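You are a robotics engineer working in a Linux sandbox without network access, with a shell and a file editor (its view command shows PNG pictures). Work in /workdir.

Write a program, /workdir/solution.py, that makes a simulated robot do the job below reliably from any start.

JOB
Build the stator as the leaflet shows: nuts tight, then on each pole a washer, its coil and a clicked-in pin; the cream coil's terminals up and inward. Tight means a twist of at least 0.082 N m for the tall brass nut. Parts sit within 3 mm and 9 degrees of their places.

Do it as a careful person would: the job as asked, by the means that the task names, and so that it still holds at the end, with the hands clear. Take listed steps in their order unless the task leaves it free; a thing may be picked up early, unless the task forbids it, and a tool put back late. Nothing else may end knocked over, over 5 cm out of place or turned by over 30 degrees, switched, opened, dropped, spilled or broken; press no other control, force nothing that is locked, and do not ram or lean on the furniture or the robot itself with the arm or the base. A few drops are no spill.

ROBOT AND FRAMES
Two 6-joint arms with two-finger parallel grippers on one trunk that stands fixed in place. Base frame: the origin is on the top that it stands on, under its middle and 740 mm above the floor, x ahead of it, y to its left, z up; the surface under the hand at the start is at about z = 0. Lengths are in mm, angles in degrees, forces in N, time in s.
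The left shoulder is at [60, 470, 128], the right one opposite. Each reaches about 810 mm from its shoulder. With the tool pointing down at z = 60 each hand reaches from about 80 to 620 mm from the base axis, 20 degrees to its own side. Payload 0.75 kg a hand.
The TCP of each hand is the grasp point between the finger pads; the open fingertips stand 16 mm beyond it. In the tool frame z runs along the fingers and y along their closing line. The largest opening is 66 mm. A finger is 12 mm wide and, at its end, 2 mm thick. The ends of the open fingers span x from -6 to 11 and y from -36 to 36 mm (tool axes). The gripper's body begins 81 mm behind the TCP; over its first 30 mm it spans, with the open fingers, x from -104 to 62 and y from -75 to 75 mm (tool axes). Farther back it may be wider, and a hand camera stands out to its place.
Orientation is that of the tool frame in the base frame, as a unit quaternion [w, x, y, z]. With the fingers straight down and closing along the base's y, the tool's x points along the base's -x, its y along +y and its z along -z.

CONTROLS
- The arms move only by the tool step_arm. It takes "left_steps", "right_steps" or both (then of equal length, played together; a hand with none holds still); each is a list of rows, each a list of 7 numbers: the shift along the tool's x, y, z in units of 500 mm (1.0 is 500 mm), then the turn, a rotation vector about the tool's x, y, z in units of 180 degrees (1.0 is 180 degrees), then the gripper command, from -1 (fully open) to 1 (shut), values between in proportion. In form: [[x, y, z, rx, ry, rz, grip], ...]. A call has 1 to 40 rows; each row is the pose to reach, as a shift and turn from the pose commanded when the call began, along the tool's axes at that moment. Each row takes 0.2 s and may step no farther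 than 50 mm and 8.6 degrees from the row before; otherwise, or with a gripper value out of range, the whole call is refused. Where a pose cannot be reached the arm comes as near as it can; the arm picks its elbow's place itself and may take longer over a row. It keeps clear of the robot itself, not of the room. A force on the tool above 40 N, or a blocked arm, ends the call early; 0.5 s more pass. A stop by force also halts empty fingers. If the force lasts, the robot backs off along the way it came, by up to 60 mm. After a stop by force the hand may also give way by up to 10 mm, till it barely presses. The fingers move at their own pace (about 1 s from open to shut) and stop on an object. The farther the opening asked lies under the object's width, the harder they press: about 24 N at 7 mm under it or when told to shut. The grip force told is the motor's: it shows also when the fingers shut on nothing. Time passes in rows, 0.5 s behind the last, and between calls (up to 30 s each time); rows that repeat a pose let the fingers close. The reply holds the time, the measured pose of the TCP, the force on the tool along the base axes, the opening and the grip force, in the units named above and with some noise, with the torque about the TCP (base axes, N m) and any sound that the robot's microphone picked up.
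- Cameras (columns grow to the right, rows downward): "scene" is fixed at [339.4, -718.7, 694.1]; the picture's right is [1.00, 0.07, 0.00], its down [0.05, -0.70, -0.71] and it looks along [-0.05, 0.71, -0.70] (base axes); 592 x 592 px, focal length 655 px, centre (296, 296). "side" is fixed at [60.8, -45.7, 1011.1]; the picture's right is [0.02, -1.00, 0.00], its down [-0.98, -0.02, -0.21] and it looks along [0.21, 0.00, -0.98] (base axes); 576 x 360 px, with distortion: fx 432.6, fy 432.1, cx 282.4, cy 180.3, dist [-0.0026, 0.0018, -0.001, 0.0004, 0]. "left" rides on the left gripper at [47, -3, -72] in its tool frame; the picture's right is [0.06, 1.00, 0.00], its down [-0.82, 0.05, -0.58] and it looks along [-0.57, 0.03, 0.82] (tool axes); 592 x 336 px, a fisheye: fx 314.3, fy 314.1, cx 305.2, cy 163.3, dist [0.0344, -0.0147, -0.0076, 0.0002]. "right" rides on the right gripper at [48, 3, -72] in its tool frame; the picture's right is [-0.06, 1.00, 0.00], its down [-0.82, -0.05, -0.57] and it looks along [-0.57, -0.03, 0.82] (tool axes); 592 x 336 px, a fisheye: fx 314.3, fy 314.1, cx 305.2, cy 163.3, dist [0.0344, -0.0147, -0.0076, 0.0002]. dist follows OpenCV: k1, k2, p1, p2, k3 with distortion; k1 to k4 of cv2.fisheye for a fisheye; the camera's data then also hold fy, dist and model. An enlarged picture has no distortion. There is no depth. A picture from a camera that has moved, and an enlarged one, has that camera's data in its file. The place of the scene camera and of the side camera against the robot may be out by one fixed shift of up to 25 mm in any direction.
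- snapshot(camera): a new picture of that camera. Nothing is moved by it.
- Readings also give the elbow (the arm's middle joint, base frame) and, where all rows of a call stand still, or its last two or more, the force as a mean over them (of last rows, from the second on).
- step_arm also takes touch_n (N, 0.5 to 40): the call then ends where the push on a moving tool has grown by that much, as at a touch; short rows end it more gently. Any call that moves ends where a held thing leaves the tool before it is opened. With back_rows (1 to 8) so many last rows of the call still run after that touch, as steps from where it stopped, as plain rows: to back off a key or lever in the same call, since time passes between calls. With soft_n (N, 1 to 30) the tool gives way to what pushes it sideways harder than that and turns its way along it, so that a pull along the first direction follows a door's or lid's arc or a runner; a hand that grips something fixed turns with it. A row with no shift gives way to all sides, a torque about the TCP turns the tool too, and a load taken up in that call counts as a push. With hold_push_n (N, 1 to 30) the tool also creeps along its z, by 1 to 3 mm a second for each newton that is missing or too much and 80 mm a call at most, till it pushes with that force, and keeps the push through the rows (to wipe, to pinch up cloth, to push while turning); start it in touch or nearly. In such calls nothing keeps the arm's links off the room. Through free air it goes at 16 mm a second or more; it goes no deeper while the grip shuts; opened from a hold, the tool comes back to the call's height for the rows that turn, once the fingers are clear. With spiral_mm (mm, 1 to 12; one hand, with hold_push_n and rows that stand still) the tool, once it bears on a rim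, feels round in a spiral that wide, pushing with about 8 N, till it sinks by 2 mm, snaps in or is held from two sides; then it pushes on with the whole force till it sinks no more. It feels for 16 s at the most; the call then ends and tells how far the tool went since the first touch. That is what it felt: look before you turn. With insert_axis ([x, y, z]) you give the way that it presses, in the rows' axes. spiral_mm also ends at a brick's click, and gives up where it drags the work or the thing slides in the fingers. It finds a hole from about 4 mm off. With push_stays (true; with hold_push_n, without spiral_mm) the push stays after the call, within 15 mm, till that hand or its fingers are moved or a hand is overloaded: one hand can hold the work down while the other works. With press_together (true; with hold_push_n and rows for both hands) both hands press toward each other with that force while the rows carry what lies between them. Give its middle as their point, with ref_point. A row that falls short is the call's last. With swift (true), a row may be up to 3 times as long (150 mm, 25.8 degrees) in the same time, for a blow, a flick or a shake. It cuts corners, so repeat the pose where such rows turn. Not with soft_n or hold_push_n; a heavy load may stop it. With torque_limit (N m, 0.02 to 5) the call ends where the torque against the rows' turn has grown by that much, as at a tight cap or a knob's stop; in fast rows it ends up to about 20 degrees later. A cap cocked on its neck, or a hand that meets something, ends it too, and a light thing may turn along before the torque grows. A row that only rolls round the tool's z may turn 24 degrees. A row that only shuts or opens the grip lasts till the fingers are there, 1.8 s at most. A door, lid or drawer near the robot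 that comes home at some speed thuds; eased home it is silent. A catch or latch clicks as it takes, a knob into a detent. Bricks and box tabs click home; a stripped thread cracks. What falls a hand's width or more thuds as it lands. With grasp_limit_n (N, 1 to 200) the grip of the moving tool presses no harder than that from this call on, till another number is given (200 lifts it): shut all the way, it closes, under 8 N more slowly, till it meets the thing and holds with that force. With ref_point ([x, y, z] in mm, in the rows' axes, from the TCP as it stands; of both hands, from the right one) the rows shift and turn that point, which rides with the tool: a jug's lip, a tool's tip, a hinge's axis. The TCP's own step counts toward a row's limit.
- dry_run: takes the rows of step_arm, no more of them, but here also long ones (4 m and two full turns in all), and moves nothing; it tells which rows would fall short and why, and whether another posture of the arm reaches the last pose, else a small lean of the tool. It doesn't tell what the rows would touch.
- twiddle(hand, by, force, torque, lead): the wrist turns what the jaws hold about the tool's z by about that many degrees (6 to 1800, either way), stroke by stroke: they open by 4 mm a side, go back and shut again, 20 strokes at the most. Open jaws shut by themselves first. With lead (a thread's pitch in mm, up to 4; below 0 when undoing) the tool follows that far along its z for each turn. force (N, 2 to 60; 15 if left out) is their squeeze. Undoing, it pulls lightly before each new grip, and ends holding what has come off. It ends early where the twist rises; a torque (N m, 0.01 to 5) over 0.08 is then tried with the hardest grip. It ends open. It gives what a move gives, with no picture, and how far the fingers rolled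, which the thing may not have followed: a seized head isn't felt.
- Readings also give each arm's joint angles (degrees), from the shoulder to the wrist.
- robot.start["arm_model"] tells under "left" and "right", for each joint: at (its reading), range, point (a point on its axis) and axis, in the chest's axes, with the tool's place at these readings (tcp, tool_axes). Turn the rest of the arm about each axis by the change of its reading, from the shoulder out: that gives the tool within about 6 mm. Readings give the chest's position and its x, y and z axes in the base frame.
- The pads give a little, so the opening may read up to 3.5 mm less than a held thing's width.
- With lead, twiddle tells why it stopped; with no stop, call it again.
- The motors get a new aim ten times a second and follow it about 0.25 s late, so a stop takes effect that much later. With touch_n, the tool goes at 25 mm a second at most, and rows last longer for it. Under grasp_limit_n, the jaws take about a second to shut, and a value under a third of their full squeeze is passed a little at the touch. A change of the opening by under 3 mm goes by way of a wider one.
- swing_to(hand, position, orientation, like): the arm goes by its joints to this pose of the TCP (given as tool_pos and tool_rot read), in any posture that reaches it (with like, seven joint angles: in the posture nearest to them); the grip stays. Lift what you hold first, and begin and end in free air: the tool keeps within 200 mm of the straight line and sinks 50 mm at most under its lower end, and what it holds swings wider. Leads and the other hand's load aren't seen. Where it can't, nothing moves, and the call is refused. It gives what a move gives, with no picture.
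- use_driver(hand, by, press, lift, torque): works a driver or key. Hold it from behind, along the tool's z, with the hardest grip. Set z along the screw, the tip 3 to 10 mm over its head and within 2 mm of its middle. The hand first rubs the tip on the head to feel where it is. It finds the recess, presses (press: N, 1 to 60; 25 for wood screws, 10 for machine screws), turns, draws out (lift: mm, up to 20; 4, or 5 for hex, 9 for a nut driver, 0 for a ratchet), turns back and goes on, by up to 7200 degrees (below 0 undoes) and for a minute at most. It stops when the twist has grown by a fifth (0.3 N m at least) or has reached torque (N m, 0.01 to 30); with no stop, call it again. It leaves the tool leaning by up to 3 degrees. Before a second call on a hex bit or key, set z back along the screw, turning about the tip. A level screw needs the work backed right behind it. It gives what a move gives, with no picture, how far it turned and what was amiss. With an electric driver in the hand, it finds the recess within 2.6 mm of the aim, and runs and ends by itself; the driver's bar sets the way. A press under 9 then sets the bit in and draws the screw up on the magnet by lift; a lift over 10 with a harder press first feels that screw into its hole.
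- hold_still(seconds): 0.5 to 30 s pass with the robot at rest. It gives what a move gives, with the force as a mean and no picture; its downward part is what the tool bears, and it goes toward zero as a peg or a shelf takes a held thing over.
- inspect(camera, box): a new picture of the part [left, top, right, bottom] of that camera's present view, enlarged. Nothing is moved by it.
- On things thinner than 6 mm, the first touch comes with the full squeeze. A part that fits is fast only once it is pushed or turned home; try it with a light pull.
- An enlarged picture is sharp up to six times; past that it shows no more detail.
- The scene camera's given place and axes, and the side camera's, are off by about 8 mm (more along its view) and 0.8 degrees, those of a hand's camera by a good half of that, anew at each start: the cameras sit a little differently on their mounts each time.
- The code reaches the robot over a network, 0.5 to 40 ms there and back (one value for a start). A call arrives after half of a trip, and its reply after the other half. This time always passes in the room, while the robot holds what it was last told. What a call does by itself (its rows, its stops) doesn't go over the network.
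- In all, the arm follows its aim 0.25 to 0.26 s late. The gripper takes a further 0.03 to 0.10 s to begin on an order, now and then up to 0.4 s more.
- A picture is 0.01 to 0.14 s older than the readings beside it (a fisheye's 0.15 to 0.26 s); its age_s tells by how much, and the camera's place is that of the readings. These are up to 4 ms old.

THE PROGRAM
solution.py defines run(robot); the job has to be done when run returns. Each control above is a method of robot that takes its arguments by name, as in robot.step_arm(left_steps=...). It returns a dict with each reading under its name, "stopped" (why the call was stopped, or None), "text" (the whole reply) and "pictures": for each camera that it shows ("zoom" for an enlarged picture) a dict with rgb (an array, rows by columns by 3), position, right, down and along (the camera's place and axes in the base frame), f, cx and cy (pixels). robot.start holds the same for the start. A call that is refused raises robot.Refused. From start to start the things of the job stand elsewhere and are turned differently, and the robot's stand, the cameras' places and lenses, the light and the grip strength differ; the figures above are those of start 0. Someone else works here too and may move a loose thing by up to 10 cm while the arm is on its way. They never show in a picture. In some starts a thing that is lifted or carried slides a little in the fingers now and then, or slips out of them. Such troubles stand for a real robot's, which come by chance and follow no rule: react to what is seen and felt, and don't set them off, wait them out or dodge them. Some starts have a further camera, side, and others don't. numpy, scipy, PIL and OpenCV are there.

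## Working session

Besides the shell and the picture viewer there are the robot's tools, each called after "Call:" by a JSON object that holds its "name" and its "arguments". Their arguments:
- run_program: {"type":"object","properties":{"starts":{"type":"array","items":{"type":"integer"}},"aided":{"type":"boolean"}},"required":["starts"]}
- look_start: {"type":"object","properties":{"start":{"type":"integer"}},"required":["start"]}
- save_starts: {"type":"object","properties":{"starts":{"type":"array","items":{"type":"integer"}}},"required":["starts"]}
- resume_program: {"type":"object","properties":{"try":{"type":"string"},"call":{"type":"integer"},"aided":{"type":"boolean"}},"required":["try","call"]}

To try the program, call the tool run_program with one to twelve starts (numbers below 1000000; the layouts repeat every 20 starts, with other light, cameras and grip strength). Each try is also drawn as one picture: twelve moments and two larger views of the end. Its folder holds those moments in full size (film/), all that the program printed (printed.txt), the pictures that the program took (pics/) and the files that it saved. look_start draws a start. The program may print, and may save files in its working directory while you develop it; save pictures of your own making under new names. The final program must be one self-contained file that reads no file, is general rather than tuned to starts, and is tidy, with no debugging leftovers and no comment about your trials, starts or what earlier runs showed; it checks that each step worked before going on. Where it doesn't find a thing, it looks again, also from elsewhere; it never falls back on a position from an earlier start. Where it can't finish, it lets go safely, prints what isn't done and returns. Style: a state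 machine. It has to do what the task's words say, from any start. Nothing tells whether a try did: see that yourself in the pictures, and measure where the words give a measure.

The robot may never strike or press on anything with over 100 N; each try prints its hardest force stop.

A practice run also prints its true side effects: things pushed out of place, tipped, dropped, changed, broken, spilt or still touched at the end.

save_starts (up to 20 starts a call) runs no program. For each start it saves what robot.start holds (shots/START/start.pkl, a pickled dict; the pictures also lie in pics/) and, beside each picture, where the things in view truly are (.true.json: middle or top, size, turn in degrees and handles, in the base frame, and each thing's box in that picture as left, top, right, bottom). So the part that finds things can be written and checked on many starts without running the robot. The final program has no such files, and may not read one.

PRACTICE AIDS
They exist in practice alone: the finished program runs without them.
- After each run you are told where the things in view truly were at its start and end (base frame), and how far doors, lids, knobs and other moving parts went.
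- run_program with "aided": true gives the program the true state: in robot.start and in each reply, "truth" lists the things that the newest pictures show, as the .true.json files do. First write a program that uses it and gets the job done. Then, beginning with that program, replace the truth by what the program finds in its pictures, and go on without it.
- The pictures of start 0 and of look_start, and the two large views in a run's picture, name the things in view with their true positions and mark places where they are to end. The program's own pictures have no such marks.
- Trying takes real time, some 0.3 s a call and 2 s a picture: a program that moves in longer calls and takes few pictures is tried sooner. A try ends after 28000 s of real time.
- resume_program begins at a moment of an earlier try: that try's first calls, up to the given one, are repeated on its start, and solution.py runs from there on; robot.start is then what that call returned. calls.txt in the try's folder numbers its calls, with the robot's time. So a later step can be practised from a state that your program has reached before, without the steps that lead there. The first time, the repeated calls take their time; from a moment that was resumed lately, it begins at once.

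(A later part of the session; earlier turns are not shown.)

```bash
cd /workdir; cat src/k_plan.py src/i_kit.py
```

```text
# ---------------------------------------------------------------------------------------------
# Choosing part, arm and grip. A cost of about 1 is comfortable, and inf cannot be done.
# ---------------------------------------------------------------------------------------------

HOVER, STAND_OFF = 34.0, 6.5  # mm above a grasp or seat; mm before a part engages
PICK_MARGIN, RELEASE_MARGIN = 10.0, 5.0  # mm by which the fingers open wider than a part
SET_DOWN_COST = 3.0
SAME_POSTURE = np.array([6, 12, 12, 12, 12, 20])  # degrees; one that was tried in vain costs more
FINGER_POINTS = finger_points(0.0)
FINGER_SIDES = np.repeat([0.5, -0.5], len(FINGER_POINTS) // 2)[:, None] * [0, 1, 0]


def lack(value, wanted, scale):
    return (np.maximum(wanted - value, 0) / scale) ** 2


def arm_cost(arm, tools, blocks, burden):
    """The cost of working with the tool at each of these poses, coming from above;
    burden: the N m that a load puts on the shoulder."""
    cost = np.full(len(tools), np.inf)
    lean = np.arccos(np.clip(-tools[:, 2, 2], -1, 1)) / RAD
    rows = np.flatnonzero((lean < 62) & (np.abs(tools[:, 2, 1]) < 0.42))
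    q, spare = arm.solve(np.array([tools[rows], shift(z=HOVER) @ tools[rows]]))
    spare, slack, wrist = spare.min(0), arm.links.slack(q).min(0), q[..., 4].min(0)
    power = STRENGTH + arm.own_torques(q[0])[:, 1] - burden
    ok = (spare > 2) & (slack > 5) & (wrist > 14) & (power > 0) & (np.abs(q[0] - q[1]).max(-1) < 40)
    if ok.any():
        rows, room = rows[ok], body_room(arm, q[0, ok], blocks)
        reach = norm(tools[rows, :3, 3] - arm.links.shoulder)
        again = sum(np.abs((q[0, ok] - other) / SAME_POSTURE).max(1) < 1 for other in arm.tried)
        cost[rows] = ((lean[rows] / 25) ** 2 + (reach / 650) ** 2 + lack(spare[ok], 22, 7) + lack(slack[ok], 25, 10)
                      + lack(wrist[ok], 30, 12) + lack(power[ok], 0.9, 0.4) + lack(room, 20, 8) + 1.5 * again)
        cost[rows[room < 3]] = np.inf
    return cost


def leverage(arm, pose):
    """N m on the shoulder for each N that hangs at a pose."""
    return norm((pose[:3, 3] - arm.links.shoulder)[:2]) * 1e-3


def finger_room(tools, widths, margin, blocks):
    """Room round fingers that are shut on these widths, or open by a margin more."""
    points = np.concatenate([FINGER_POINTS + FINGER_SIDES * (widths + extra)[:, None, None] for extra in (0.5, margin)], 1)
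    points = placed(tools, points)
    return np.minimum(clearance(points, blocks), points[..., 2].min(1)) if len(tools) else np.zeros(0)


def loose_cost(arm, pose, grips, widths, blocks, margin=PICK_MARGIN, least=0.5, weight=0.0):
    """The cost of taking or leaving a part at a pose, for each grip."""
    cost = arm_cost(arm, pose @ grips, blocks, weight * leverage(arm, pose))
    rows = np.flatnonzero(cost < np.inf)
    tight, wide = (finger_room(pose @ grips[rows], widths[rows], extra, blocks) for extra in (min(margin, 4), margin))
    cost[rows] += np.where(tight < least, np.inf, lack(wide, least + 2.5, 1.5))
    return cost


def seat_cost(arm, kind, seat, grips, widths, blocks):
    """The cost of bringing a part to its seat, for each grip; and how short the fingers must stop."""
    way = kind.way
    cost = np.maximum(arm_cost(arm, seat @ grips, blocks, kind.weight * leverage(arm, seat)),
                      loose_cost(arm, way.at(seat, way.entry + STAND_OFF), grips, widths, blocks, 1.0))
    slant = np.arccos(unit((seat @ grips @ arm.mount)[:, :3, 3] - seat[:3, 3])[:, 2]) / RAD
    cost += lack(slant, 38, 12) + lack(62, slant, 10)
    stops, room = np.full(len(grips), np.inf), np.zeros(len(grips))
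    for depth in np.arange(0, min(way.entry - way.engaged, 14), 1.5):
        rows = np.flatnonzero((cost < np.inf) & (stops == np.inf))
        room[rows] = finger_room(way.at(seat, depth) @ grips[rows], widths[rows], RELEASE_MARGIN, blocks)
        stops[rows[room[rows] > 0]] = depth
    return cost + np.where(stops > 0, 2.5 + stops / 6, lack(room, 2.5, 1.5)), stops


class Task:
    """One grasp. The part goes to its seat, or to a spot on the way; if it is on its seat, it goes home."""

    def __init__(self, arm, part, seat, grip, hold, spot=None):
        self.arm, self.part, self.seat, self.grip, self.hold, self.spot = arm, part, seat, grip, hold, spot
        self.held, self.target, self.stop, self.misses, self.clicks = None, None, 0.0, 0, arm.clicks


class Planner:
    """Works on tables of costs by arm, symmetry and grip; all but the symmetry stay the same in a task."""

    def __init__(self, bench, kind):
        self.bench, self.kind, self.arms = bench, kind, bench.arms
        self.grips = (kind.twins[:, None] @ kind.grips).reshape(-1, 4, 4)
        self.widths = np.tile([hold.width for hold in kind.holds], len(kind.twins))
        self.own = np.array([hold.cost for hold in kind.holds])
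        self.carrying = self.own + [np.inf if hold.use else 0 for hold in kind.holds]
        self.stages = None

    def table(self, cost_of):
        return np.array([cost_of(arm) for arm in self.arms]).reshape(2, len(self.kind.twins), -1)

    def loose(self, pose, part=None):
        blocks = self.bench.blocks(part)
        return self.table(lambda arm: loose_cost(arm, pose, self.grips, self.widths, blocks, weight=self.kind.weight))

    def seated(self, seat, part=None):
        pose, blocks = self.bench.seat_pose(seat), self.bench.blocks(part)
        return self.table(lambda arm: seat_cost(arm, self.kind, pose, self.grips, self.widths, blocks)[0])

    def free_spots(self, count=7):
        """Clear places on the table, first those that both arms reach best."""
        points = lattice(np.arange(110, 500, 20), self.bench.fixture[1, 3] + np.arange(-280, 281, 20), [8])
        room = np.min([block.distance(points) for block in self.bench.blocks()], 0)
        points = points[room > min(self.kind.size + 22, 74)]
        far = np.max([norm(points - arm.links.shoulder) for arm in self.arms], 0) + lack(norm(points), 170, 5)
        spots = []
        for point in points[np.argsort(far)]:
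            if len(spots) < count and all(norm(point - spot) > 70 for spot in spots):
                spots.append(point)
        return [shift(*spot[:2]) for spot in spots]

    def staging(self):
        """Poses in which the part can be set down, and the cost of holding it there."""
        if self.stages is None:
            poses = [spot @ pose for spot in self.free_spots() for rest in self.kind.stands
                     for pose in self.kind.stances(rest, 20)]
            self.stages = poses, np.array([self.loose(pose) for pose in poses])
        return self.stages

    def by_stage(self, seated):
        """For each stage, the cost of taking the part from there to its seat, by one more stage at most."""
        costs = self.staging()[1].min(2)
        onward = (costs + self.carrying + seated).min((1, 2)) + SET_DOWN_COST
        seated = np.minimum(seated, (costs + onward[:, None, None]).min(0))
        return (costs + self.carrying + seated).min((1, 2)) + SET_DOWN_COST

    def route(self, part, seat, taking, seating):
        """The cheapest task that brings a part to or towards a seat, and its cost."""
        begin = taking.min(1) + self.carrying
        cost, ending, spot = begin + seating.min(1), seating, None
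        if cost.min() > 7 + 4 * part.set_downs and self.kind.stands and self.staging()[0]:
            poses, costs = self.staging()
            staged = begin + costs.min(2) + self.by_stage(seating.min(1))[:, None, None] + 4 * part.set_downs
            if staged.min() < cost.min():
                k = staged.min((1, 2)).argmin()
                cost, ending, spot = staged[k], costs[k], poses[k]
        side, k = np.unravel_index(cost.argmin(), cost.shape)
        first, last = (self.kind.twins[costs[side, :, k].argmin()] for costs in (taking, ending))
        task = Task(self.arms[side], part, seat, last @ self.kind.grips[k], self.kind.holds[k], spot)
        return cost.min(), task, part.pose @ first @ inv(last)

    def bring(self, parts, seats):
        """Pairs loose parts with open seats. Gives the easiest pair's task, or a part that has none."""
        takings, seatings = [self.loose(part.pose, part) for part in parts], [self.seated(seat) for seat in seats]
        routes = [[self.route(part, seat, taking, seating) for seat, seating in zip(seats, seatings)]
                  for part, taking in zip(parts, takings)]
        costs = np.minimum([[route[0] for route in row] for row in routes], 1e3)
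        row, column = min(zip(*linear_sum_assignment(costs)), key=lambda pair: costs[pair])
        self.dbg=costs
        if costs[row, column] == 1e3:
            return None, parts[row]
        _, task, task.part.pose = routes[row][column]
        return task, task.part

    def finish(self, seat):
        """The task that pushes or screws home a part that is on its seat."""
        part, blocks, home = seat.part, self.bench.blocks(seat.part), self.bench.seat_pose(seat)
        home = home @ turn(z=heading((inv(home) @ part.pose)[:, 0])) if self.kind is NUT else home
        cost = self.own + self.table(lambda arm: sum(
            loose_cost(arm, pose, self.grips, self.widths, blocks, RELEASE_MARGIN + 2, least)
            for pose, least in ((part.pose, 0.0), (home, -1.2))))
        if self.kind is NUT:
            cost += [0 if hold.use == ("tighten" if part.snug else "screw") else np.inf for hold in self.kind.holds]
        side, twin, k = np.unravel_index(cost.argmin(), cost.shape)
        grip = self.kind.twins[twin] @ self.kind.grips[k]
        self.dbg=cost.min()
        return Task(self.arms[side], part, seat, grip, self.kind.holds[k]) if cost.min() < np.inf else None

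    def reseat(self, task, seats):
        """Settles to which seat, and turned which way, a held part goes; tells whether any will do."""
        grips, blocks = self.kind.twins @ inv(task.held), self.bench.blocks(task.part)
        widths = np.full(len(grips), task.hold.width)
        seats = sorted(seats, key=lambda seat: seat is not task.seat)
        costs, stops = np.swapaxes([seat_cost(task.arm, self.kind, self.bench.seat_pose(seat), grips, widths, blocks)
                                    for seat in seats], 0, 1)
        costs[0, 0] -= 5
        row, k = np.unravel_index(costs.argmin(), costs.shape)
        task.seat, task.held, task.stop = seats[row], inv(grips[k]), stops[row, k]
        return costs.min() < np.inf

    def put_aside(self, task):
        """A pose on the table in which the part can be left as it is held now; if need be, one that topples."""
        grip, width, blocks = inv(task.held), np.array([task.hold.width]), self.bench.blocks(task.part)
        hanging = turn(y=180) @ frame(task.held[:3, :3])
        hanging = shift(z=-carry(hanging, self.kind.corners)[:, 2].min()) @ hanging
        for rests in (self.kind.stands, self.kind.rests[1:], [hanging]):
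            poses = np.array([turn(z=yaw) @ rest @ twin for yaw in range(0, 360, 30) for rest in rests
                              for twin in self.kind.twins])
            for spot in self.free_spots(12) if rests else ():
                cost = loose_cost(task.arm, spot, poses @ grip, np.repeat(width, len(poses)), blocks,
                                  RELEASE_MARGIN, -2, self.kind.weight)
                if cost.min() < 12:
                    return spot @ poses[cost.argmin()]
        return None


# ---------------------------------------------------------------------------------------------
# The kinds of part: how each looks, rests, is held and goes in. Then the steps of the leaflet.
# ---------------------------------------------------------------------------------------------

OUTWARD = np.array([1.0, 0.0, 0.0])
ALONG_X, ALONG_Y = turn(z=90), EYE


class Hold:
    """A point of a part between the pads, the closing line, the width there and how deep the point lies.
    A hold with a use serves only for that, on the seat."""

    def __init__(self, point, line, width, depth, cost=0.0, beside=PAD[0], use=None):
        self.width, self.cost, self.use = width, cost, use
        self.grips = [shift(*point) @ line @ turn(z=side) @ turn(y=tilt) @ shift(-beside, 0, depth - FINGER_Z)
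                      for side in (0, 180) for tilt in ([180] if use in ("screw", "tighten") else np.arange(0, 360, 7.5))]


class Way:
    """How a part goes to its seat: against `out`, led by its point `tip`, engaged over the last `entry` mm.
    aim: the slack in mm and degrees where it enters; home: how many mm short it may stay; push: N at the end;
    engaged: mm after which it stays on by itself; feels: whether it may feel for its hole."""

    def __init__(self, out, tip, entry, aim, home, push, engaged=2.5, feels=False):
        self.out, self.tip, self.entry, self.aim = out, -tip * out, entry, aim
        self.home, self.push, self.engaged, self.feels = home, push, engaged, feels

    def at(self, seat, depth):
        return seat @ shift(*depth * self.out)


class Kind:
    """rests: poses on a level support, the usual one first; it can be set down in those of `stands`.
    tint: ranges of hue, saturation and brightness; turns and flips: its symmetries."""

    def __init__(self, name, shape, blocks, holds, way, rests, stands, tint,
                 turns=1, flips=False, lookalikes=1, weight=0.0):
        self.name, self.shape, self.blocks, self.way = name, shape, blocks, way
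        self.rests, self.stands, self.tint, self.weight = rests, [rests[k] for k in stands], tint, weight
        self.twins = np.array([turn(z=360 * k / turns) @ turn(x=180 * flip)
                               for flip in range(1 + flips) for k in range(turns)])
        self.lookalikes = [turn(z=360 * k / lookalikes) for k in range(1, lookalikes)]
        self.corners = np.vstack([block.corners() for block in blocks])
        self.middle = blocks[0].pose[:3, 3] if len(blocks) < 3 else np.zeros(3)
        self.size = norm(self.corners - self.middle).max()
        pairs = [(grip, hold) for hold in holds for grip in hold.grips
                 if clearance(carry(grip, finger_points(hold.width + 2.5))[None], blocks)[0] > 0.3]
        self.grips, self.holds = np.array([grip for grip, _ in pairs]), [hold for _, hold in pairs]

    def stances(self, rest, step):
        """The rest turned in steps about the upright, but for turns that look the same."""
        poses = []
        for yaw in np.arange(0, 360, step):
            pose = turn(z=yaw) @ rest
            if not any(np.abs(other @ self.twins - pose).max((1, 2)).min() < 1e-6 for other in poses):
                poses.append(pose)
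        return poses

    def nearest_twin(self, pose, like):
        poses = pose @ self.twins
        return poses[(poses[:, :3, :3] * like[:3, :3]).sum((1, 2)).argmax()]


class Part:
    def __init__(self, kind, pose):
        self.kind, self.pose, self.seat = kind, pose, None
        self.set_downs, self.fast, self.snug, self.twists = 0, kind not in (NUT, PIN), False, []

    def blocks(self):
        return [block.moved(self.pose) for block in self.kind.blocks]


class Seat:
    """A part's place, in the core's frame or else in the fixture's."""

    def __init__(self, kind, place, on_core=True):
        self.kind, self.place, self.on_core = kind, place, on_core
        self.part, self.done, self.tries = None, False, 0


def coil_kind(name, flange, winding, bulge, height, tint, terminals=False):
    return Kind(name, coil_shape(flange, winding, bulge, terminals),
                [Block(EYE, (COIL_T / 2, 18.4, height))] + [Block(shift(-8.8, 0, 18), (1.5, 9, 3.6))] * terminals,
                [Hold((x, 0, 0), ALONG_Y, 37.0, 2.5) for x in (-2.5, 2.5)] + [Hold((0, 0, 0), ALONG_X, COIL_T, 1.5, 3)],
                Way(OUTWARD, COIL_T / 2, 32.4, (1.5, 0.8, 0.45, 1.5, 2, 2), 0.9, 5, engaged=13),
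                [shift(z=height), shift(z=COIL_T / 2) @ turn(y=-90), shift(z=18.5) @ turn(x=90)]
                + [shift(z=COIL_T / 2) @ turn(y=90), shift(z=18.5) @ turn(x=-90)] * terminals, [0, 1], tint,
                turns=2 - terminals, flips=not terminals, lookalikes=1 + terminals)


CORE = Kind("core", core_shape(),
            [Block(turn(z=a) @ shift(x), (half, wide, 6)) for a in POLES for x, half, wide in ((14, 14, 20.3), (45, 17, 9.55))],
            [Hold(carry(turn(z=a), (37, 0, 0.7)), turn(z=a), 19.1, depth, cost) for a in POLES
             for depth, cost in ((4.3, 0), (2.3, 1))],
            Way(UP, 6, STUD_Z - POLE_Z + 6, (0.4, 0.4, 1.5, 0.7, 0.7, 0.8), 1.5, 3, feels=True),
            [shift(z=6)], [0], None, lookalikes=5, weight=5.2)
NUT = Kind("nut", nut_shape(), [Block(turn(z=a), (6, 3.46, 6)) for a in (0, 60, 120)],
           [Hold((0, 0, 1), ALONG_X, 12.0, 2.5), Hold((0, 0, 0), ALONG_Y, 13.9, 1.5, 4),
            Hold((0, 0, 2), ALONG_X, 12.0, 3.5, beside=0, use="screw"), Hold((0, 0, 0), ALONG_X, 12.0, 4.5, use="tighten")],
           Way(UP, 6, STUD_Z - CORE_Z, (0.45, 0.45, 1.3, 1.2, 1.2, 5), 1.5, 0, feels=True),
           [shift(z=6), shift(z=6) @ turn(y=90)], [0], ((33, 55), (0.42, 1), (0.2, 9)), turns=6, flips=True)
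WASHER = Kind("washer", washer_shape(), [Block(EYE, (WASHER_T / 2, 17.3, 13.3))],
              [Hold((0, 0, z), ALONG_Y, 34.6, 2, z / 5) for z in (0, 3)]
              + [Hold((5, 0, 0), ALONG_Y, 34.6, 2, use="push")],
              Way(OUTWARD, WASHER_T / 2, POLE_TIP - POLE_ROOT, (1.5, 0.8, 0.45, 1.5, 2, 2), 2.3, 3, engaged=8),
              [shift(z=18.5), shift(z=WASHER_T / 2) @ turn(y=90)], [], ((-25, 12), (0.33, 1), (0.15, 9)), turns=2, flips=True)
CREAM = coil_kind("cream coil", (18.0, 14.4), (18.6, 14.6), 0.9, 14.45, ((27, 58), (0.09, 0.33), (0.85, 9)), True)
COPPER = coil_kind("copper coil", (18.5, 14.8), (17.95, 14.2), 0.0, 14.95, ((13, 27), (0.42, 1), (0.25, 9)))
GREEN = coil_kind("green coil", (18.45, 14.7), (18.6, 15.15), 1.25, 15.1, ((100, 170), (0.3, 1), (0.15, 9)))
PIN = Kind("pin", pin_shape(), [post(6, 0, PIN_HEAD), post(2, -PIN_SHANK, 0)],
           [Hold((0, 0, 5.3), ALONG_Y, 12.0, 1.5), Hold((0, 0, 7), ALONG_Y, 12.0, 1, 1)],
           Way(UP, PIN_SHANK, PIN_SHANK, (0.35, 0.35, 1.2, 1.5, 1.5, 5), 1.5, 22, feels=True),
           [shift(z=PIN_SHANK), shift(z=6) @ turn(y=90), shift(z=PIN_HEAD) @ turn(x=180)], [1],
           ((37, 58), (0.5, 1), (0.3, 9)), turns=24)
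PICKUP = Kind("pickup", pickup_shape(), [Block(shift(z=13.5), (6.45, 8.9, 13.5)), Block(shift(z=1.5), (6.5, 19, 1.5))],
              [Hold((0, 0, 17.5), ALONG_Y, 17.9, 1.5)],
              Way(UP, 0, DOWEL_Z - PLATE_Z, (0.35, 0.35, 1.2, 1, 1.5, 1), 1.8, 9, feels=True),
              [EYE, shift(z=6.5) @ turn(y=90)], [0], ((-180, 180), (0, 0.4), (0, 0.62)), turns=2)
KINDS = [GREEN, COPPER, WASHER, CREAM, NUT, PIN, CORE, PICKUP]


def leaflet_steps():
    def on_poles(kind, poles, radius, height=0.0):
        return [Seat(kind, turn(z=angle) @ shift(radius, 0, height)) for angle in poles]

    coil_radius = POLE_ROOT + WASHER_T + COIL_T / 2
    return [[Seat(CORE, shift(z=POLE_Z), on_core=False)],
            on_poles(NUT, STUDS, STUD_RADIUS, 12),
            on_poles(WASHER, POLES, POLE_ROOT + WASHER_T / 2),
            on_poles(CREAM, POLES[:1], coil_radius),
            on_poles(COPPER, POLES[1:3], coil_radius),
            on_poles(GREEN, POLES[3:], coil_radius),
            on_poles(PIN, POLES, PIN_RADIUS, 6),
            [Seat(PICKUP, shift(DOWEL_RADIUS, 0, PLATE_Z), on_core=False)]]
```

```bash
cd /workdir; cat src/m_job.py
```

```text
# ---------------------------------------------------------------------------------------------
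# The job, as a state machine. Each state is a method that returns the next state.
# ---------------------------------------------------------------------------------------------

SIGHTINGS, MOST_TRIES, MOST_TROUBLES = 5, 14, 25
NUT_PITCH, NUT_TIGHT, WRIST_FRICTION = 0.8, 0.082, 0.03  # mm a turn; N m; N m that a reading has in excess
ENTRY_OFFSETS = [(0, 0), (0, 0), (0, 0.7), (0, -0.7), (0.8, 0), (-0.8, 0)]  # mm across the way in, try by try


class State(enum.Enum):
    CALIBRATE = "calibrate"
    SURVEY = "survey"
    PLAN = "plan"
    SEARCH = "search"
    FETCH = "fetch"
    SET_DOWN = "set_down"
    CARRY = "bring"
    ENTER = "enter"
    PUSH = "push"
    SCREW = "screw"
    TIGHTEN = "tighten"
    RELEASE = "release"
    CHECK = "check"
    RECOVER = "recover"
    FINISH = "finish"


class Job:
    def __init__(self, robot):
        self.arms = [Arm(robot, side) for side in ("right", "left")]
        self.bench, self.steps = Bench(self.arms), leaflet_steps()
        self.arm, self.task, self.troubles, self.reason = None, None, 0, ""
        self.missing, self.put_off = None, set()

    # Moves and looks that several states use.

    def go(self, q):
        """Takes the working arm, with what it holds, to these readings."""
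        held = self.task.held if self.task else None
        part, load = (None, None) if held is None else (self.task.part, carry(held, self.task.part.kind.corners))
        travel(self.arm, q, self.bench.blocks(part), self.bench.clutter, load)

    def go_above(self, tool):
        self.go(self.arm.solve(shift(z=HOVER) @ tool)[0])

    def move(self, tool, pace=8.0):
        self.arm.line(tool, pace)
        self.arm.confirm()

    def rise(self, height=HOVER):
        self.move(shift(z=height) @ self.arm.pose())

    def park(self):
        self.go(self.arm.solve(shift(280, self.arm.links.shoulder[1], 270) @ turn(y=180))[0])

    def call_up(self, arm):
        """Only one arm works at a time; the other waits over its own shoulder's side."""
        if self.arm not in (None, arm):
            self.park()
        self.arm, arm.opening = arm, OPEN

    def overlook(self, point, distance, unlike=(), aside=29.0, any_arm=False):
        """Points the camera at a place: steeply, but from another direction than those given."""
        if any_arm:
            self.call_up(min(self.arms, key=lambda arm: norm(arm.links.shoulder - point) - 120 * (arm is self.arm)))
        q, rays = viewpoints(self.arm, point, distance, self.bench.blocks(), aside)
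        if not len(q):
            return None
        slant = np.arccos(rays[:, 2]) / RAD
        cost = np.maximum(slant, 15) / 6 + effort(self.arm, q) + sum(lack(norm(rays - ray), 0.55, 0.15) for ray in unlike)
        self.go(q[cost.argmin()])
        return rays[cost.argmin()]

    def wide_view(self):
        arm = self.arm
        return arm.look(carry(arm.pose() @ arm.mount, 400 * arm.lens.rays(arm.lens.centre + lattice((-145, 145), (-165, 125)))))

    def spots(self):
        """Places whose pictures cover the bench, in the order of a round trip of each arm."""
        return [np.array([x, self.bench.fixture[1, 3] + y, 0.0])
                for y, way in ((290, 1), (80, -1), (-340, 1), (-130, -1)) for x in (120, 310, 500)[::way]]

    def seat_in(self, view, seat, others=()):
        """A seat's pose by the core or fixture in this picture, which is free of the arm's own errors."""
        bench = self.bench
        shape, pose = (CORE.shape, bench.core.pose) if seat.on_core else (FIXTURE, bench.fixture)
        point = (pose @ seat.place)[:3, 3]
        blockers = [pair for pair in bench.blockers(point, self.task.part) if pair[0] is not shape] + list(others)
        for loose in (1.0, 2.5):
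            fit = locate(view, shape, [pose], resting(pose, point, loose, (0.4, 0.4, 0.8)), 0, blockers)
            if fit.quality > SURE and fit.count > 80:
                return fit.pose @ seat.place
        return pose @ seat.place

    def find_load(self, view):
        """Measures how the part lies in the fingers; tells whether it was seen there."""
        task, tool = self.task, self.arm.pose()
        pose, about = tool @ task.held, inv(task.held) @ shift(*PAD)
        fit = locate(view, task.part.kind.shape, [pose], spread((1, 0.5, 1), (1.5, 4, 1.5), about))
        if fit.quality < SURE + 0.15:
            slid = [tool @ shift(*PAD) @ turn(y=angle) @ shift(x, 0, z) @ shift(*-PAD) @ task.held
                    for angle, x, z in lattice((-30, -15, 0, 15, 30), (-4, 0, 4), (-1, 4))]
            other = locate(view, task.part.kind.shape, slid, spread((2, 0.6, 2), (3, 7, 3), about), 2, tries=6)
            fit = other if other.quality > fit.quality + 0.05 else fit
        if fit.quality > SURE:
            task.held = inv(tool) @ fit.pose
            self.arm.balance = task.held[:3, 3]
        return fit.quality > SURE

    def load_view(self, *points):
        task = self.task
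        return self.arm.look(np.vstack([carry(self.arm.pose() @ task.held, task.part.kind.corners), *points]), 16)

    def holding(self):
        return self.task is not None and self.task.held is not None and self.arm.width > 0.25 * self.task.hold.width - 1

    def gripping(self):
        """Whether the jaws stand at the width of the chosen hold."""
        return -2.8 < self.arm.width - self.task.hold.width < 2

    def depth(self):
        """How far the held part is from home."""
        task = self.task
        way = task.part.kind.way
        return (carry(inv(task.target) @ self.arm.pose() @ task.held, way.tip) - way.tip) @ way.out

    def tool_at(self, depth):
        return self.task.part.kind.way.at(self.task.target, depth) @ inv(self.task.held)

    def shortage(self, kind):
        """How many parts of a kind are needed and not known."""
        return (sum(seat.kind is kind for step in self.steps for seat in step)
                - sum(part.kind is kind for part in self.bench.parts))

    def lose(self, part, point):
        """Forgets a part that is not where it was thought to be."""
        self.bench.parts.remove(part)
        if part.seat:
            part.seat.part, part.seat.done = None, False
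        self.task, self.missing = None, (part.kind, point)
        return State.SEARCH

    def give_up(self, reason):
        self.reason = reason
        return State.FINISH

    # The states.

    def calibrate(self):
        """Each hand camera sees the fixture from several sides; that finds it and tells the joints' errors."""
        calibration = Calibration(self.arms)
        self.call_up(self.arms[1])
        for arm in self.arms:
            self.call_up(arm)
            tried, seen = [], 0
            while seen < SIGHTINGS:
                if len(tried) == 3 * SIGHTINGS:
                    return self.give_up("the fixture was not found")
                if not calibration.sightings:
                    calibration.guess(320 - 90 * (len(tried) // 5), (-40, -190, 110, -300, 220)[len(tried) % 5])
                point = calibration.fixture()[:3, 3] + 30 * UP
                q, rays = viewpoints(arm, point, 220 if seen else 280 if calibration.sightings else 340, self.bench.blocks(), 19)
                cost = lack(rays[:, 2], 0.72, 0.01) + 8 * effort(arm, q) * bool(seen)
                if tried:
                    cost -= np.min([norm((q - other)[:, 3:] * [1.5, 1.5, 0.6]) for other in tried], 0) * (1 if seen else 0.2)
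                if not seen:
                    cost += 100 * arm.pose(q)[:, 2, 2] + np.abs(q[:, 5] + 90) / 3
                tried.append(q[cost.argmin()] if len(q) else arm.q)
                self.go(tried[-1])
                seen += calibration.sight(arm, arm.look(point[None], 100 if seen else 170))
        self.bench.fixture = calibration.fixture()
        return State.SURVEY

    def survey(self):
        """Covers the bench with pictures, fills their gaps, and finds the parts in them."""
        bench, views = self.bench, []
        for k, spot in enumerate(self.spots()):
            self.call_up(self.arms[k < 6])
            if self.overlook(spot, 350) is not None:
                views.append(self.wide_view())
        bench.find_leaflet(views)
        for _ in range(4):
            spot = bench.blind_spot(views)
            if spot is not None and self.overlook(spot, 300, any_arm=True) is not None:
                views.append(self.wide_view())
        bench.find_racks(views)
        for kind in KINDS:
            bench.discover(kind, views, self.shortage(kind))
        bench.clutter = 36.0
        return State.PLAN

    def plan(self):
        """Picks the next grasp within the first step of the leaflet that is not done."""
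        self.task = None
        seats = next(filter(None, ([seat for seat in step if not seat.done] for step in self.steps)), None)
        if seats is None:
            return State.FINISH
        kind = seats[0].kind
        for other in KINDS:
            if self.shortage(other) and (other is kind or other not in self.put_off):
                self.missing = other, self.bench.hints.get(other, self.bench.fixture[:3, 3])
                return State.SEARCH
        planner, started = Planner(self.bench, kind), [seat for seat in seats if seat.part]
        parts = [part for part in self.bench.parts if part.kind is kind and part.seat is None]
        if started:
            self.task = planner.finish(started[0])
            if self.task is None:
                return self.give_up(f"no grip reaches the {kind.name} on its seat")
        else:
            self.task, part = planner.bring(parts, seats)
            if self.task is None:
                seats[0].tries += 3
                if seats[0].tries > MOST_TRIES:
                    return self.give_up(f"no grip reaches the {kind.name}")
                return self.lose(part, part.pose[:3, 3])
        self.task.seat.tries += 1
        if self.task.seat.tries > MOST_TRIES:
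            return self.give_up(f"the {kind.name} did not go home")
        return State.FETCH

    def search(self):
        """Looks for a missing part: round its last place from several sides, then over the whole bench,
        and closely at anything that might be it. A part that is not found is sought again when it is needed."""
        (kind, last), bench = self.missing, self.bench
        last = last * [1, 1, 0]
        spots = sorted(self.spots(), key=lambda spot: norm(spot - last))
        queue = [(last, 300), (last, 240), (last, 240)] + [(spot, 330) for spot in 2 * spots]
        seen, hints = {}, [last]
        while queue:
            spot, distance = queue.pop(0)
            rays = seen.setdefault(tuple(spot), [])
            ray = self.overlook(spot, distance, rays, any_arm=True)
            if ray is not None:
                rays.append(ray)
                if bench.discover(kind, [self.wide_view()], 1):
                    return State.PLAN
                hint = bench.hints.get(kind, last) * [1, 1, 0]
                if norm(hints - hint).min() > 30 and len(hints) < 8:
                    hints.append(hint)
                    queue.insert(0, (hint, 200))
        if kind in self.put_off:
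            return self.give_up(f"a {kind.name} was not found")
        self.put_off.add(kind)
        return State.PLAN

    def fetch(self):
        """Looks at the part from just above, grips it, and lifts it unless it is on its seat."""
        task = self.task
        part, kind, arm = task.part, task.part.kind, task.arm
        self.call_up(arm)
        self.go_above(part.pose @ task.grip)
        if part.seat:
            if not self.find_on_seat(arm.look(carry(part.pose, kind.corners), 22)):
                return State.CHECK
            if task.seat.done:
                return State.PLAN
        else:
            pose = self.bench.examine(arm.look(carry(part.pose, kind.corners), 20), part)
            if pose is None:
                self.bench.false_finds.append((kind, carry(part.pose, kind.middle)))
                return self.lose(part, part.pose[:3, 3])
            moved, part.pose = gap(part.pose, pose), pose
            cost = loose_cost(arm, pose, task.grip[None], np.array([task.hold.width]), self.bench.blocks(part), least=-0.5)
            if norm(moved[:3]) > 14 or norm(moved[3:]) > 35 or cost[0] == np.inf:
                return State.PLAN
        goal, width = part.pose @ task.grip, np.array([task.hold.width])
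        blocks = self.bench.blocks(part)
        rooms = {margin: finger_room(goal[None], width, margin, blocks)[0] for margin in (PICK_MARGIN, 7, 4)}
        arm.fingers(task.hold.width + max(rooms, key=lambda margin: min(rooms[margin], 1.5) + margin / 5))
        if norm(gap(shift(z=HOVER) @ goal, arm.pose())) > 5:
            self.move(shift(z=HOVER - 8) @ goal)
        self.move(goal)
        arm.settle(goal, PAD, (0.45, 0.45, 0.8, 1, 1, 2) if part.seat and kind is NUT else (0.8, 0.7, 0.8, 1.5, 1.5, 1.5), goal[:3, :3])
        arm.confirm()
        arm.tried.append(arm.q)
        if norm(carry(arm.pose(), PAD) - carry(goal, PAD)) > 3:
            raise Stuck(f"the fingers did not get round the {kind.name}")
        arm.relax()
        off = gap(goal, arm.pose()) * [1, 0, 1, 0, 1, 0]
        arm.fingers(0)
        if not self.gripping():
            arm.fingers(task.hold.width + PICK_MARGIN)
            self.rise()
            return State.PLAN
        task.held = inv(task.grip @ nudge(off))
        if part.seat:
            return {"screw": State.SCREW, "tighten": State.TIGHTEN}.get(task.hold.use, State.PUSH)
        arm.weight, arm.balance = kind.weight, task.held[:3, 3]
        self.move(shift(z=HOVER) @ goal, 6)
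        return State.CARRY if task.spot is None else State.SET_DOWN

    def set_down(self):
        """Leaves the part on the table, to take it again with another grip or the other arm."""
        task, arm = self.task, self.arm
        self.go_above(task.spot @ inv(task.held))
        self.find_load(self.load_view())
        self.move(shift(z=4) @ task.spot @ inv(task.held))
        arm.settle(shift(z=2) @ task.spot @ inv(task.held), PAD, (3, 3, 1, 2, 2, 2))
        arm.inch(shift(z=-1) @ task.spot @ inv(task.held), PAD, (3, 3, 0.5, 2, 2, 2), rows=2)
        task.part.pose, task.part.set_downs = task.spot, task.part.set_downs + 1
        self.let_go()
        return State.PLAN

    def bring(self):
        """Brings the part above its seat and makes sure that, as it lies in the fingers, it can go in."""
        task, kind, planner = self.task, self.task.part.kind, Planner(self.bench, self.task.part.kind)
        seats = [seat for step in self.steps for seat in step if seat.kind is kind and seat.part is None]
        sound = task.misses < 2 * len(ENTRY_OFFSETS)
        for _ in range(2):
            sound = sound and planner.reseat(task, seats)
            task.target = self.bench.seat_pose(task.seat)
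            if sound and norm(gap(self.arm.pose(), shift(z=HOVER) @ self.tool_at(kind.way.entry + STAND_OFF))) > 15:
                self.go_above(self.tool_at(kind.way.entry + STAND_OFF))
                sound = self.find_load(self.load_view()) or self.gripping()
            if not self.holding():
                raise Stuck(f"the {kind.name} slipped out")
        if sound:
            return State.ENTER
        self.arm.tried.append(self.arm.q)
        task.spot = planner.put_aside(task)
        return State.SET_DOWN if task.spot is not None else self.give_up(f"the {kind.name} cannot be put anywhere")

    def enter(self):
        """Lines the part up by a picture of both it and its seat, and starts it on."""
        task, arm, kind = self.task, self.arm, self.task.part.kind
        way, before = kind.way, task.held
        self.move(self.tool_at(way.entry + STAND_OFF))
        view = self.load_view(carry(task.target, kind.corners))
        self.find_load(view)
        if np.abs(gap(before, task.held)).max() > 4:
            self.rise()
            task.misses += 1
            return State.CARRY
        across, up = ENTRY_OFFSETS[task.misses % len(ENTRY_OFFSETS)]
        offset = across * np.array([0, 1, 0]) + up * np.cross(way.out, [0, 1, 0])
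        task.target = self.seat_in(view, task.seat, [(kind.shape, arm.pose() @ task.held)]) @ shift(*offset)
        tip, axes = carry(task.held, way.tip), task.target[:3, :3]
        arm.settle(self.tool_at(way.entry + 2.5), tip, way.aim, axes)
        arm.confirm()
        arm.inch(self.tool_at(way.entry - 5), tip, np.maximum(way.aim, (0, 0, 0, 3, 3, 1)), axes, rows=3)
        if self.depth() > way.entry - 2.3 and way.feels:
            arm.feel(-axes @ way.out)
        if self.depth() < way.entry - 2.3 or not way.feels:
            self.slide_on(way.entry - way.engaged - 3)
        if self.depth() < way.entry - way.engaged:
            return State.PUSH
        self.move(self.tool_at(way.entry + STAND_OFF), 4)
        self.rise()
        task.misses += 1
        return State.CARRY

    def slide_on(self, goal):
        """Moves the part along its way in short stretches, as long as it follows."""
        while self.depth() > goal + 1.5:
            before = self.depth()
            aim = max(goal, before - 10)
            self.move(self.tool_at(aim), 4)
            if aim == goal or self.depth() > before - 4:
                break

    def push(self):
        """Takes a started part home, or as near as the fingers allow; a pin is pressed till it clicks."""
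        task, arm, part = self.task, self.arm, self.task.part
        way = part.kind.way
        self.slide_on(task.stop + 0.5 if task.stop > 2 else way.entry - 6 if part.kind is NUT else -1.5)
        if task.stop <= 2 and self.depth() < 5:
            axes = task.target[:3, :3]
            for force in np.linspace(0, way.push, int(np.ceil(way.push / 4)) + 1)[1:]:
                if part.kind is PIN and arm.clicks > task.clicks and (self.depth() < 0.3 or force > 12):
                    break
                arm.inch(self.tool_at(self.depth() - 1.5), carry(task.held, way.tip), (0.6, 0.6, 0.6, 3, 3, 3), axes,
                         force=-force * axes @ way.out, rows=2)
            part.fast |= part.kind is PIN and (arm.clicks > task.clicks or self.depth() < 0.3)
        return State.RELEASE

    def screw(self):
        """Runs the nut down in strokes of five flats, until it bears."""
        task, arm = self.task, self.arm
        sign, axis, height, turned = arm.links.sign, task.target[:2, 3], arm.pose()[2, 3], 0.0
        for _ in range(12):
            before = arm.q[5]
            task.part.snug = not arm.roll(145 - sign * arm.order[5], torque_limit=0.06)
            turned += sign * (arm.q[5] - before)
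            if task.part.snug or not self.gripping():
                break
            arm.fingers(19)
            arm.roll(-300)
            goal = arm.pose()
            goal[:3, 3] = *(axis - 12 * goal[:2, 2]), height - min(turned / 360 * NUT_PITCH, 5)
            arm.inch(goal, np.array([0, 0, 12.0]), (1, 1, 1, 2, 2, 9))
            arm.fingers(0)
            arm.confirm()
        return State.RELEASE

    def tighten(self):
        """Turns on in small steps till the twist is well over its mark, or the nut pries the jaws open."""
        arm, nut = self.arm, self.task.part
        width, readings, twist = arm.width, [0.0], 0.0
        while twist < 1.5 * NUT_TIGHT and abs(arm.width - width) < 0.6 and len(readings) < 14 and arm.roll(2.5, 2):
            readings.append(arm.twist() - WRIST_FRICTION)
            twist = max(twist, np.mean(readings[-2:]))
        arm.roll(-5, 2)
        nut.twists.append(twist)
        nut.snug = twist > 0.5 * NUT_TIGHT
        nut.fast = twist > 1.25 * NUT_TIGHT or sum(other > NUT_TIGHT for other in nut.twists) >= 3
        return State.RELEASE

    def let_go(self):
        arm = self.arm
        arm.weight = 0.0
        arm.relax()
        arm.fingers(self.task.hold.width + RELEASE_MARGIN)
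        self.task.held = None
        self.rise()

    def release(self):
        task = self.task
        task.part.pose = task.part.kind.way.at(self.bench.seat_pose(task.seat), max(self.depth(), 0))
        task.part.seat, task.seat.part = task.seat, task.part
        self.let_go()
        self.arm.fingers(OPEN)
        return State.CHECK

    def find_on_seat(self, view):
        """Finds the task's part somewhere along its way in; tells whether it is there."""
        task, bench = self.task, self.bench
        part, kind, way = task.part, task.part.kind, task.part.kind.way
        seat = self.seat_in(view, task.seat, [(kind.shape, part.pose)])
        hang = shift(z=-0.9 * way.out[0])
        guesses = [way.at(seat, depth) @ hang @ turn(z=yaw) for depth in np.arange(0, way.entry, 2)
                   for yaw in ((0, 15, 30, 45) if kind is NUT else [0])]
        cov = spread(0.6 + way.out, (2, 7, 4) if kind is WASHER else (3, 3, 6 if kind is NUT else 2))
        fit = locate(view, kind.shape, guesses, cov, 1.0, bench.blockers(seat[:3, 3], part), tries=5)
        off = inv(seat) @ fit.pose
        depth = off[:3, 3] @ way.out
        if fit.quality <= SURE or norm(off[:3, 3] - depth * way.out) > 3.5:
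            return False
        task.target, part.pose = seat, kind.nearest_twin(fit.pose, part.pose)
        tilt = np.arccos(min(way.out @ off[:3, :3] @ way.out, 1)) / RAD
        part.snug &= depth < way.home
        if part.fast and depth < way.home and tilt < 6.5:
            task.seat.done, part.pose = True, bench.seat_pose(task.seat)
            bench.core = part if kind is CORE else bench.core
            for arm in self.arms:
                arm.tried.clear()
        self.dbg=(depth,tilt,*gap(seat,fit.pose))
        return True

    def check(self):
        """Sees where the part has come to rest, from other sides too if need be."""
        task, bench = self.task, self.bench
        part, seat = task.part, bench.seat_pose(task.seat)
        rays = [unit((self.arm.pose() @ self.arm.mount)[:3, 3] - seat[:3, 3])]
        while not self.find_on_seat(self.arm.look(np.vstack([carry(pose, part.kind.corners) for pose in (seat, part.pose)]), 22)):
            ray = self.overlook(seat[:3, 3], 170, rays, 22) if len(rays) < 3 else None
            if ray is None:
                return self.lose(part, seat[:3, 3])
            rays.append(ray)
        return State.PLAN

    def recover(self):
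        """After a move that was stopped or refused: goes on with the part if it is still held."""
        task, arm = self.task, self.arm
        arm.tried += [arm.q] * 2
        if self.bench.fixture is None or not self.bench.parts:
            self.rise()
            return State.CALIBRATE if self.bench.fixture is None else State.SURVEY
        if self.holding():
            way = task.part.kind.way
            if task.target is not None and self.depth() < way.entry - way.engaged:
                off = gap(self.tool_at(self.depth()), arm.pose())
                if norm(off[:3]) < 6:
                    return State.RELEASE
            self.rise(20)
            task.misses += 1
            return State.CARRY if task.spot is None else State.SET_DOWN
        place, dropped = carry(arm.pose(), PAD), task is not None and task.held is not None
        arm.weight = 0.0
        if dropped:
            task.held = None
        if place[2] < 90:
            arm.fingers(max(arm.opening, task.hold.width + RELEASE_MARGIN) if task else arm.opening)
            self.rise()
        if dropped and task.part.seat:
            return State.CHECK
        return self.lose(task.part, place) if dropped else State.PLAN

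    def finish(self):
        """Lets go of anything still held, takes the hand away and tells what is left undone."""
        if self.holding():
            self.task.spot = Planner(self.bench, self.task.part.kind).put_aside(self.task)
            self.set_down() if self.task.spot is not None else self.let_go()
        self.task, self.arm.opening = None, OPEN
        self.park()

    def report(self):
        left = [seat.kind.name for step in self.steps for seat in step if not seat.done]
        print(f"Not done: {', '.join(left)} ({self.reason})." if left else "The stator is built.")


def run(robot):
    job, state = Job(robot), State.CALIBRATE
    while state is not State.FINISH:
        try:
            state = getattr(job, state.value)()
        except (Stuck, robot.Refused) as trouble:
            job.troubles += 1
            job.arm.lose_step()
            state = State.RECOVER if job.troubles < MOST_TROUBLES else job.give_up(str(trouble))
    try:
        job.finish()
    except (Stuck, robot.Refused) as trouble:
        print(f"The hand could not be taken away: {trouble}.")
    job.report()
```

```bash
cd /workdir; cat dev/lib3.py | head -60; free -m; grep -h END runs/026_*/log.txt; ls runs | tail -8
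```

```text
exec(open('/workdir/dev/lib2.py').read())
class R: pass
def arms_of(s):
    r=R();r.start=pickle.load(open(f'shots/{s%20}/start.pkl','rb'));return [Arm(r,x) for x in ('right','left')]
import json
def things(s):
    P=[]
    for f in glob.glob(f'shots/{s%20}/pics/*.true.json'):
        for t in json.load(open(f))['things']:
            if not any(p['name']==t['name'] and norm(np.subtract(p['centre'],t['centre']))<5 for p in P):P.append(t)
    return P
def hsv(v):
    im=cv2.GaussianBlur(v.rgb,(0,0),1).astype(np.float32);g=np.median(im[v.free],0)
    return cv2.cvtColor(im/g,cv2.COLOR_RGB2HSV)
def ortho(V,z=0,res=1.0):
    xs=np.arange(720,-40,-res);ys=np.arange(560,-600,-res);P=np.stack(np.broadcast_arrays(xs[:,None],ys[None],z),-1).astype(float)
    best=np.zeros(P.shape[:2]);im=np.zeros(P.shape,np.uint8)
    for v in V:
        c=carry(inv(v.pose),P);px=v.project(c);sc=v.shows(px)*unit(v.pose[:3,3]-P)[...,2];m=sc>best;best[m]=sc[m]
        im[m]=cv2.remap(v.rgb,px.astype(np.float32),None,cv2.INTER_LINEAR)[m]
    return im[:,:,::-1].copy()
COUNT={k:sum(len(st) for st in leaflet_steps() if st[0].kind is k) for k in KINDS}
def survey(s,run='023',verbose=True):
    V=[load(f) for f in sorted(glob.glob(f'runs/{run}_start{s}/s??.pkl'))]
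    B=Bench(arms_of(s));B.fixture=V[0].F;t0=time.time();B.find_leaflet(V);B.find_racks(V)
    o=[]
    for k in KINDS:
        f=B.discover(k,V,COUNT[k])
        o.append('%s %s'%(k.name[:3],','.join('%.0f%s'%(100*p.q,'*'*int(abs(p.pose[2,2])<.9 or k is PIN and p.pose[2,2]<0)) for p in f))+('' if len(f)==COUNT[k] else ' MISSING'))
    print(s,'%.0fs'%(time.time()-t0),' '.join(o),flush=True)
    return B,V
def plot(B,V):
    im=ortho(V,8)
    px=lambda p:np.int32(np.c_[560-p[:,1],720-p[:,0]])
    for b in B.racks+[b for p in B.parts for b in p.blocks()]: cv2.polylines(im,[cv2.convexHull(px(b.corners()))],1,(255,0,0),1)
    for p in B.parts: cv2.putText(im,p.kind.name[:3]+('' if p.pose[2,2]>.9 or p.pose[2,2]<-.9 and len(p.kind.twins)in(4,) else '*'),tuple(px(p.pose[None,:3,3])[0]+[12,0]),0,.6,(0,255,255),1)
    if B.leaflet is not None: cv2.polylines(im,[px(carry(B.leaflet,[[0,-215,0],[0,215,0]]))],0,(0,0,255),1)
    return im
               total        used        free      shared  buff/cache   available
Mem:            3984         356        3490          13         370        3628
Swap:              0           0           0
END #1036 t1841 
END #910 t1236 row 1 steps farther than a row can; nothing moved
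END #921 t1569 the pin cannot be put anywhere
END #921 t1522 
024_start8
025_start8
026_start0
026_start2
026_start5
026_start8
027_start2
028_start2
```

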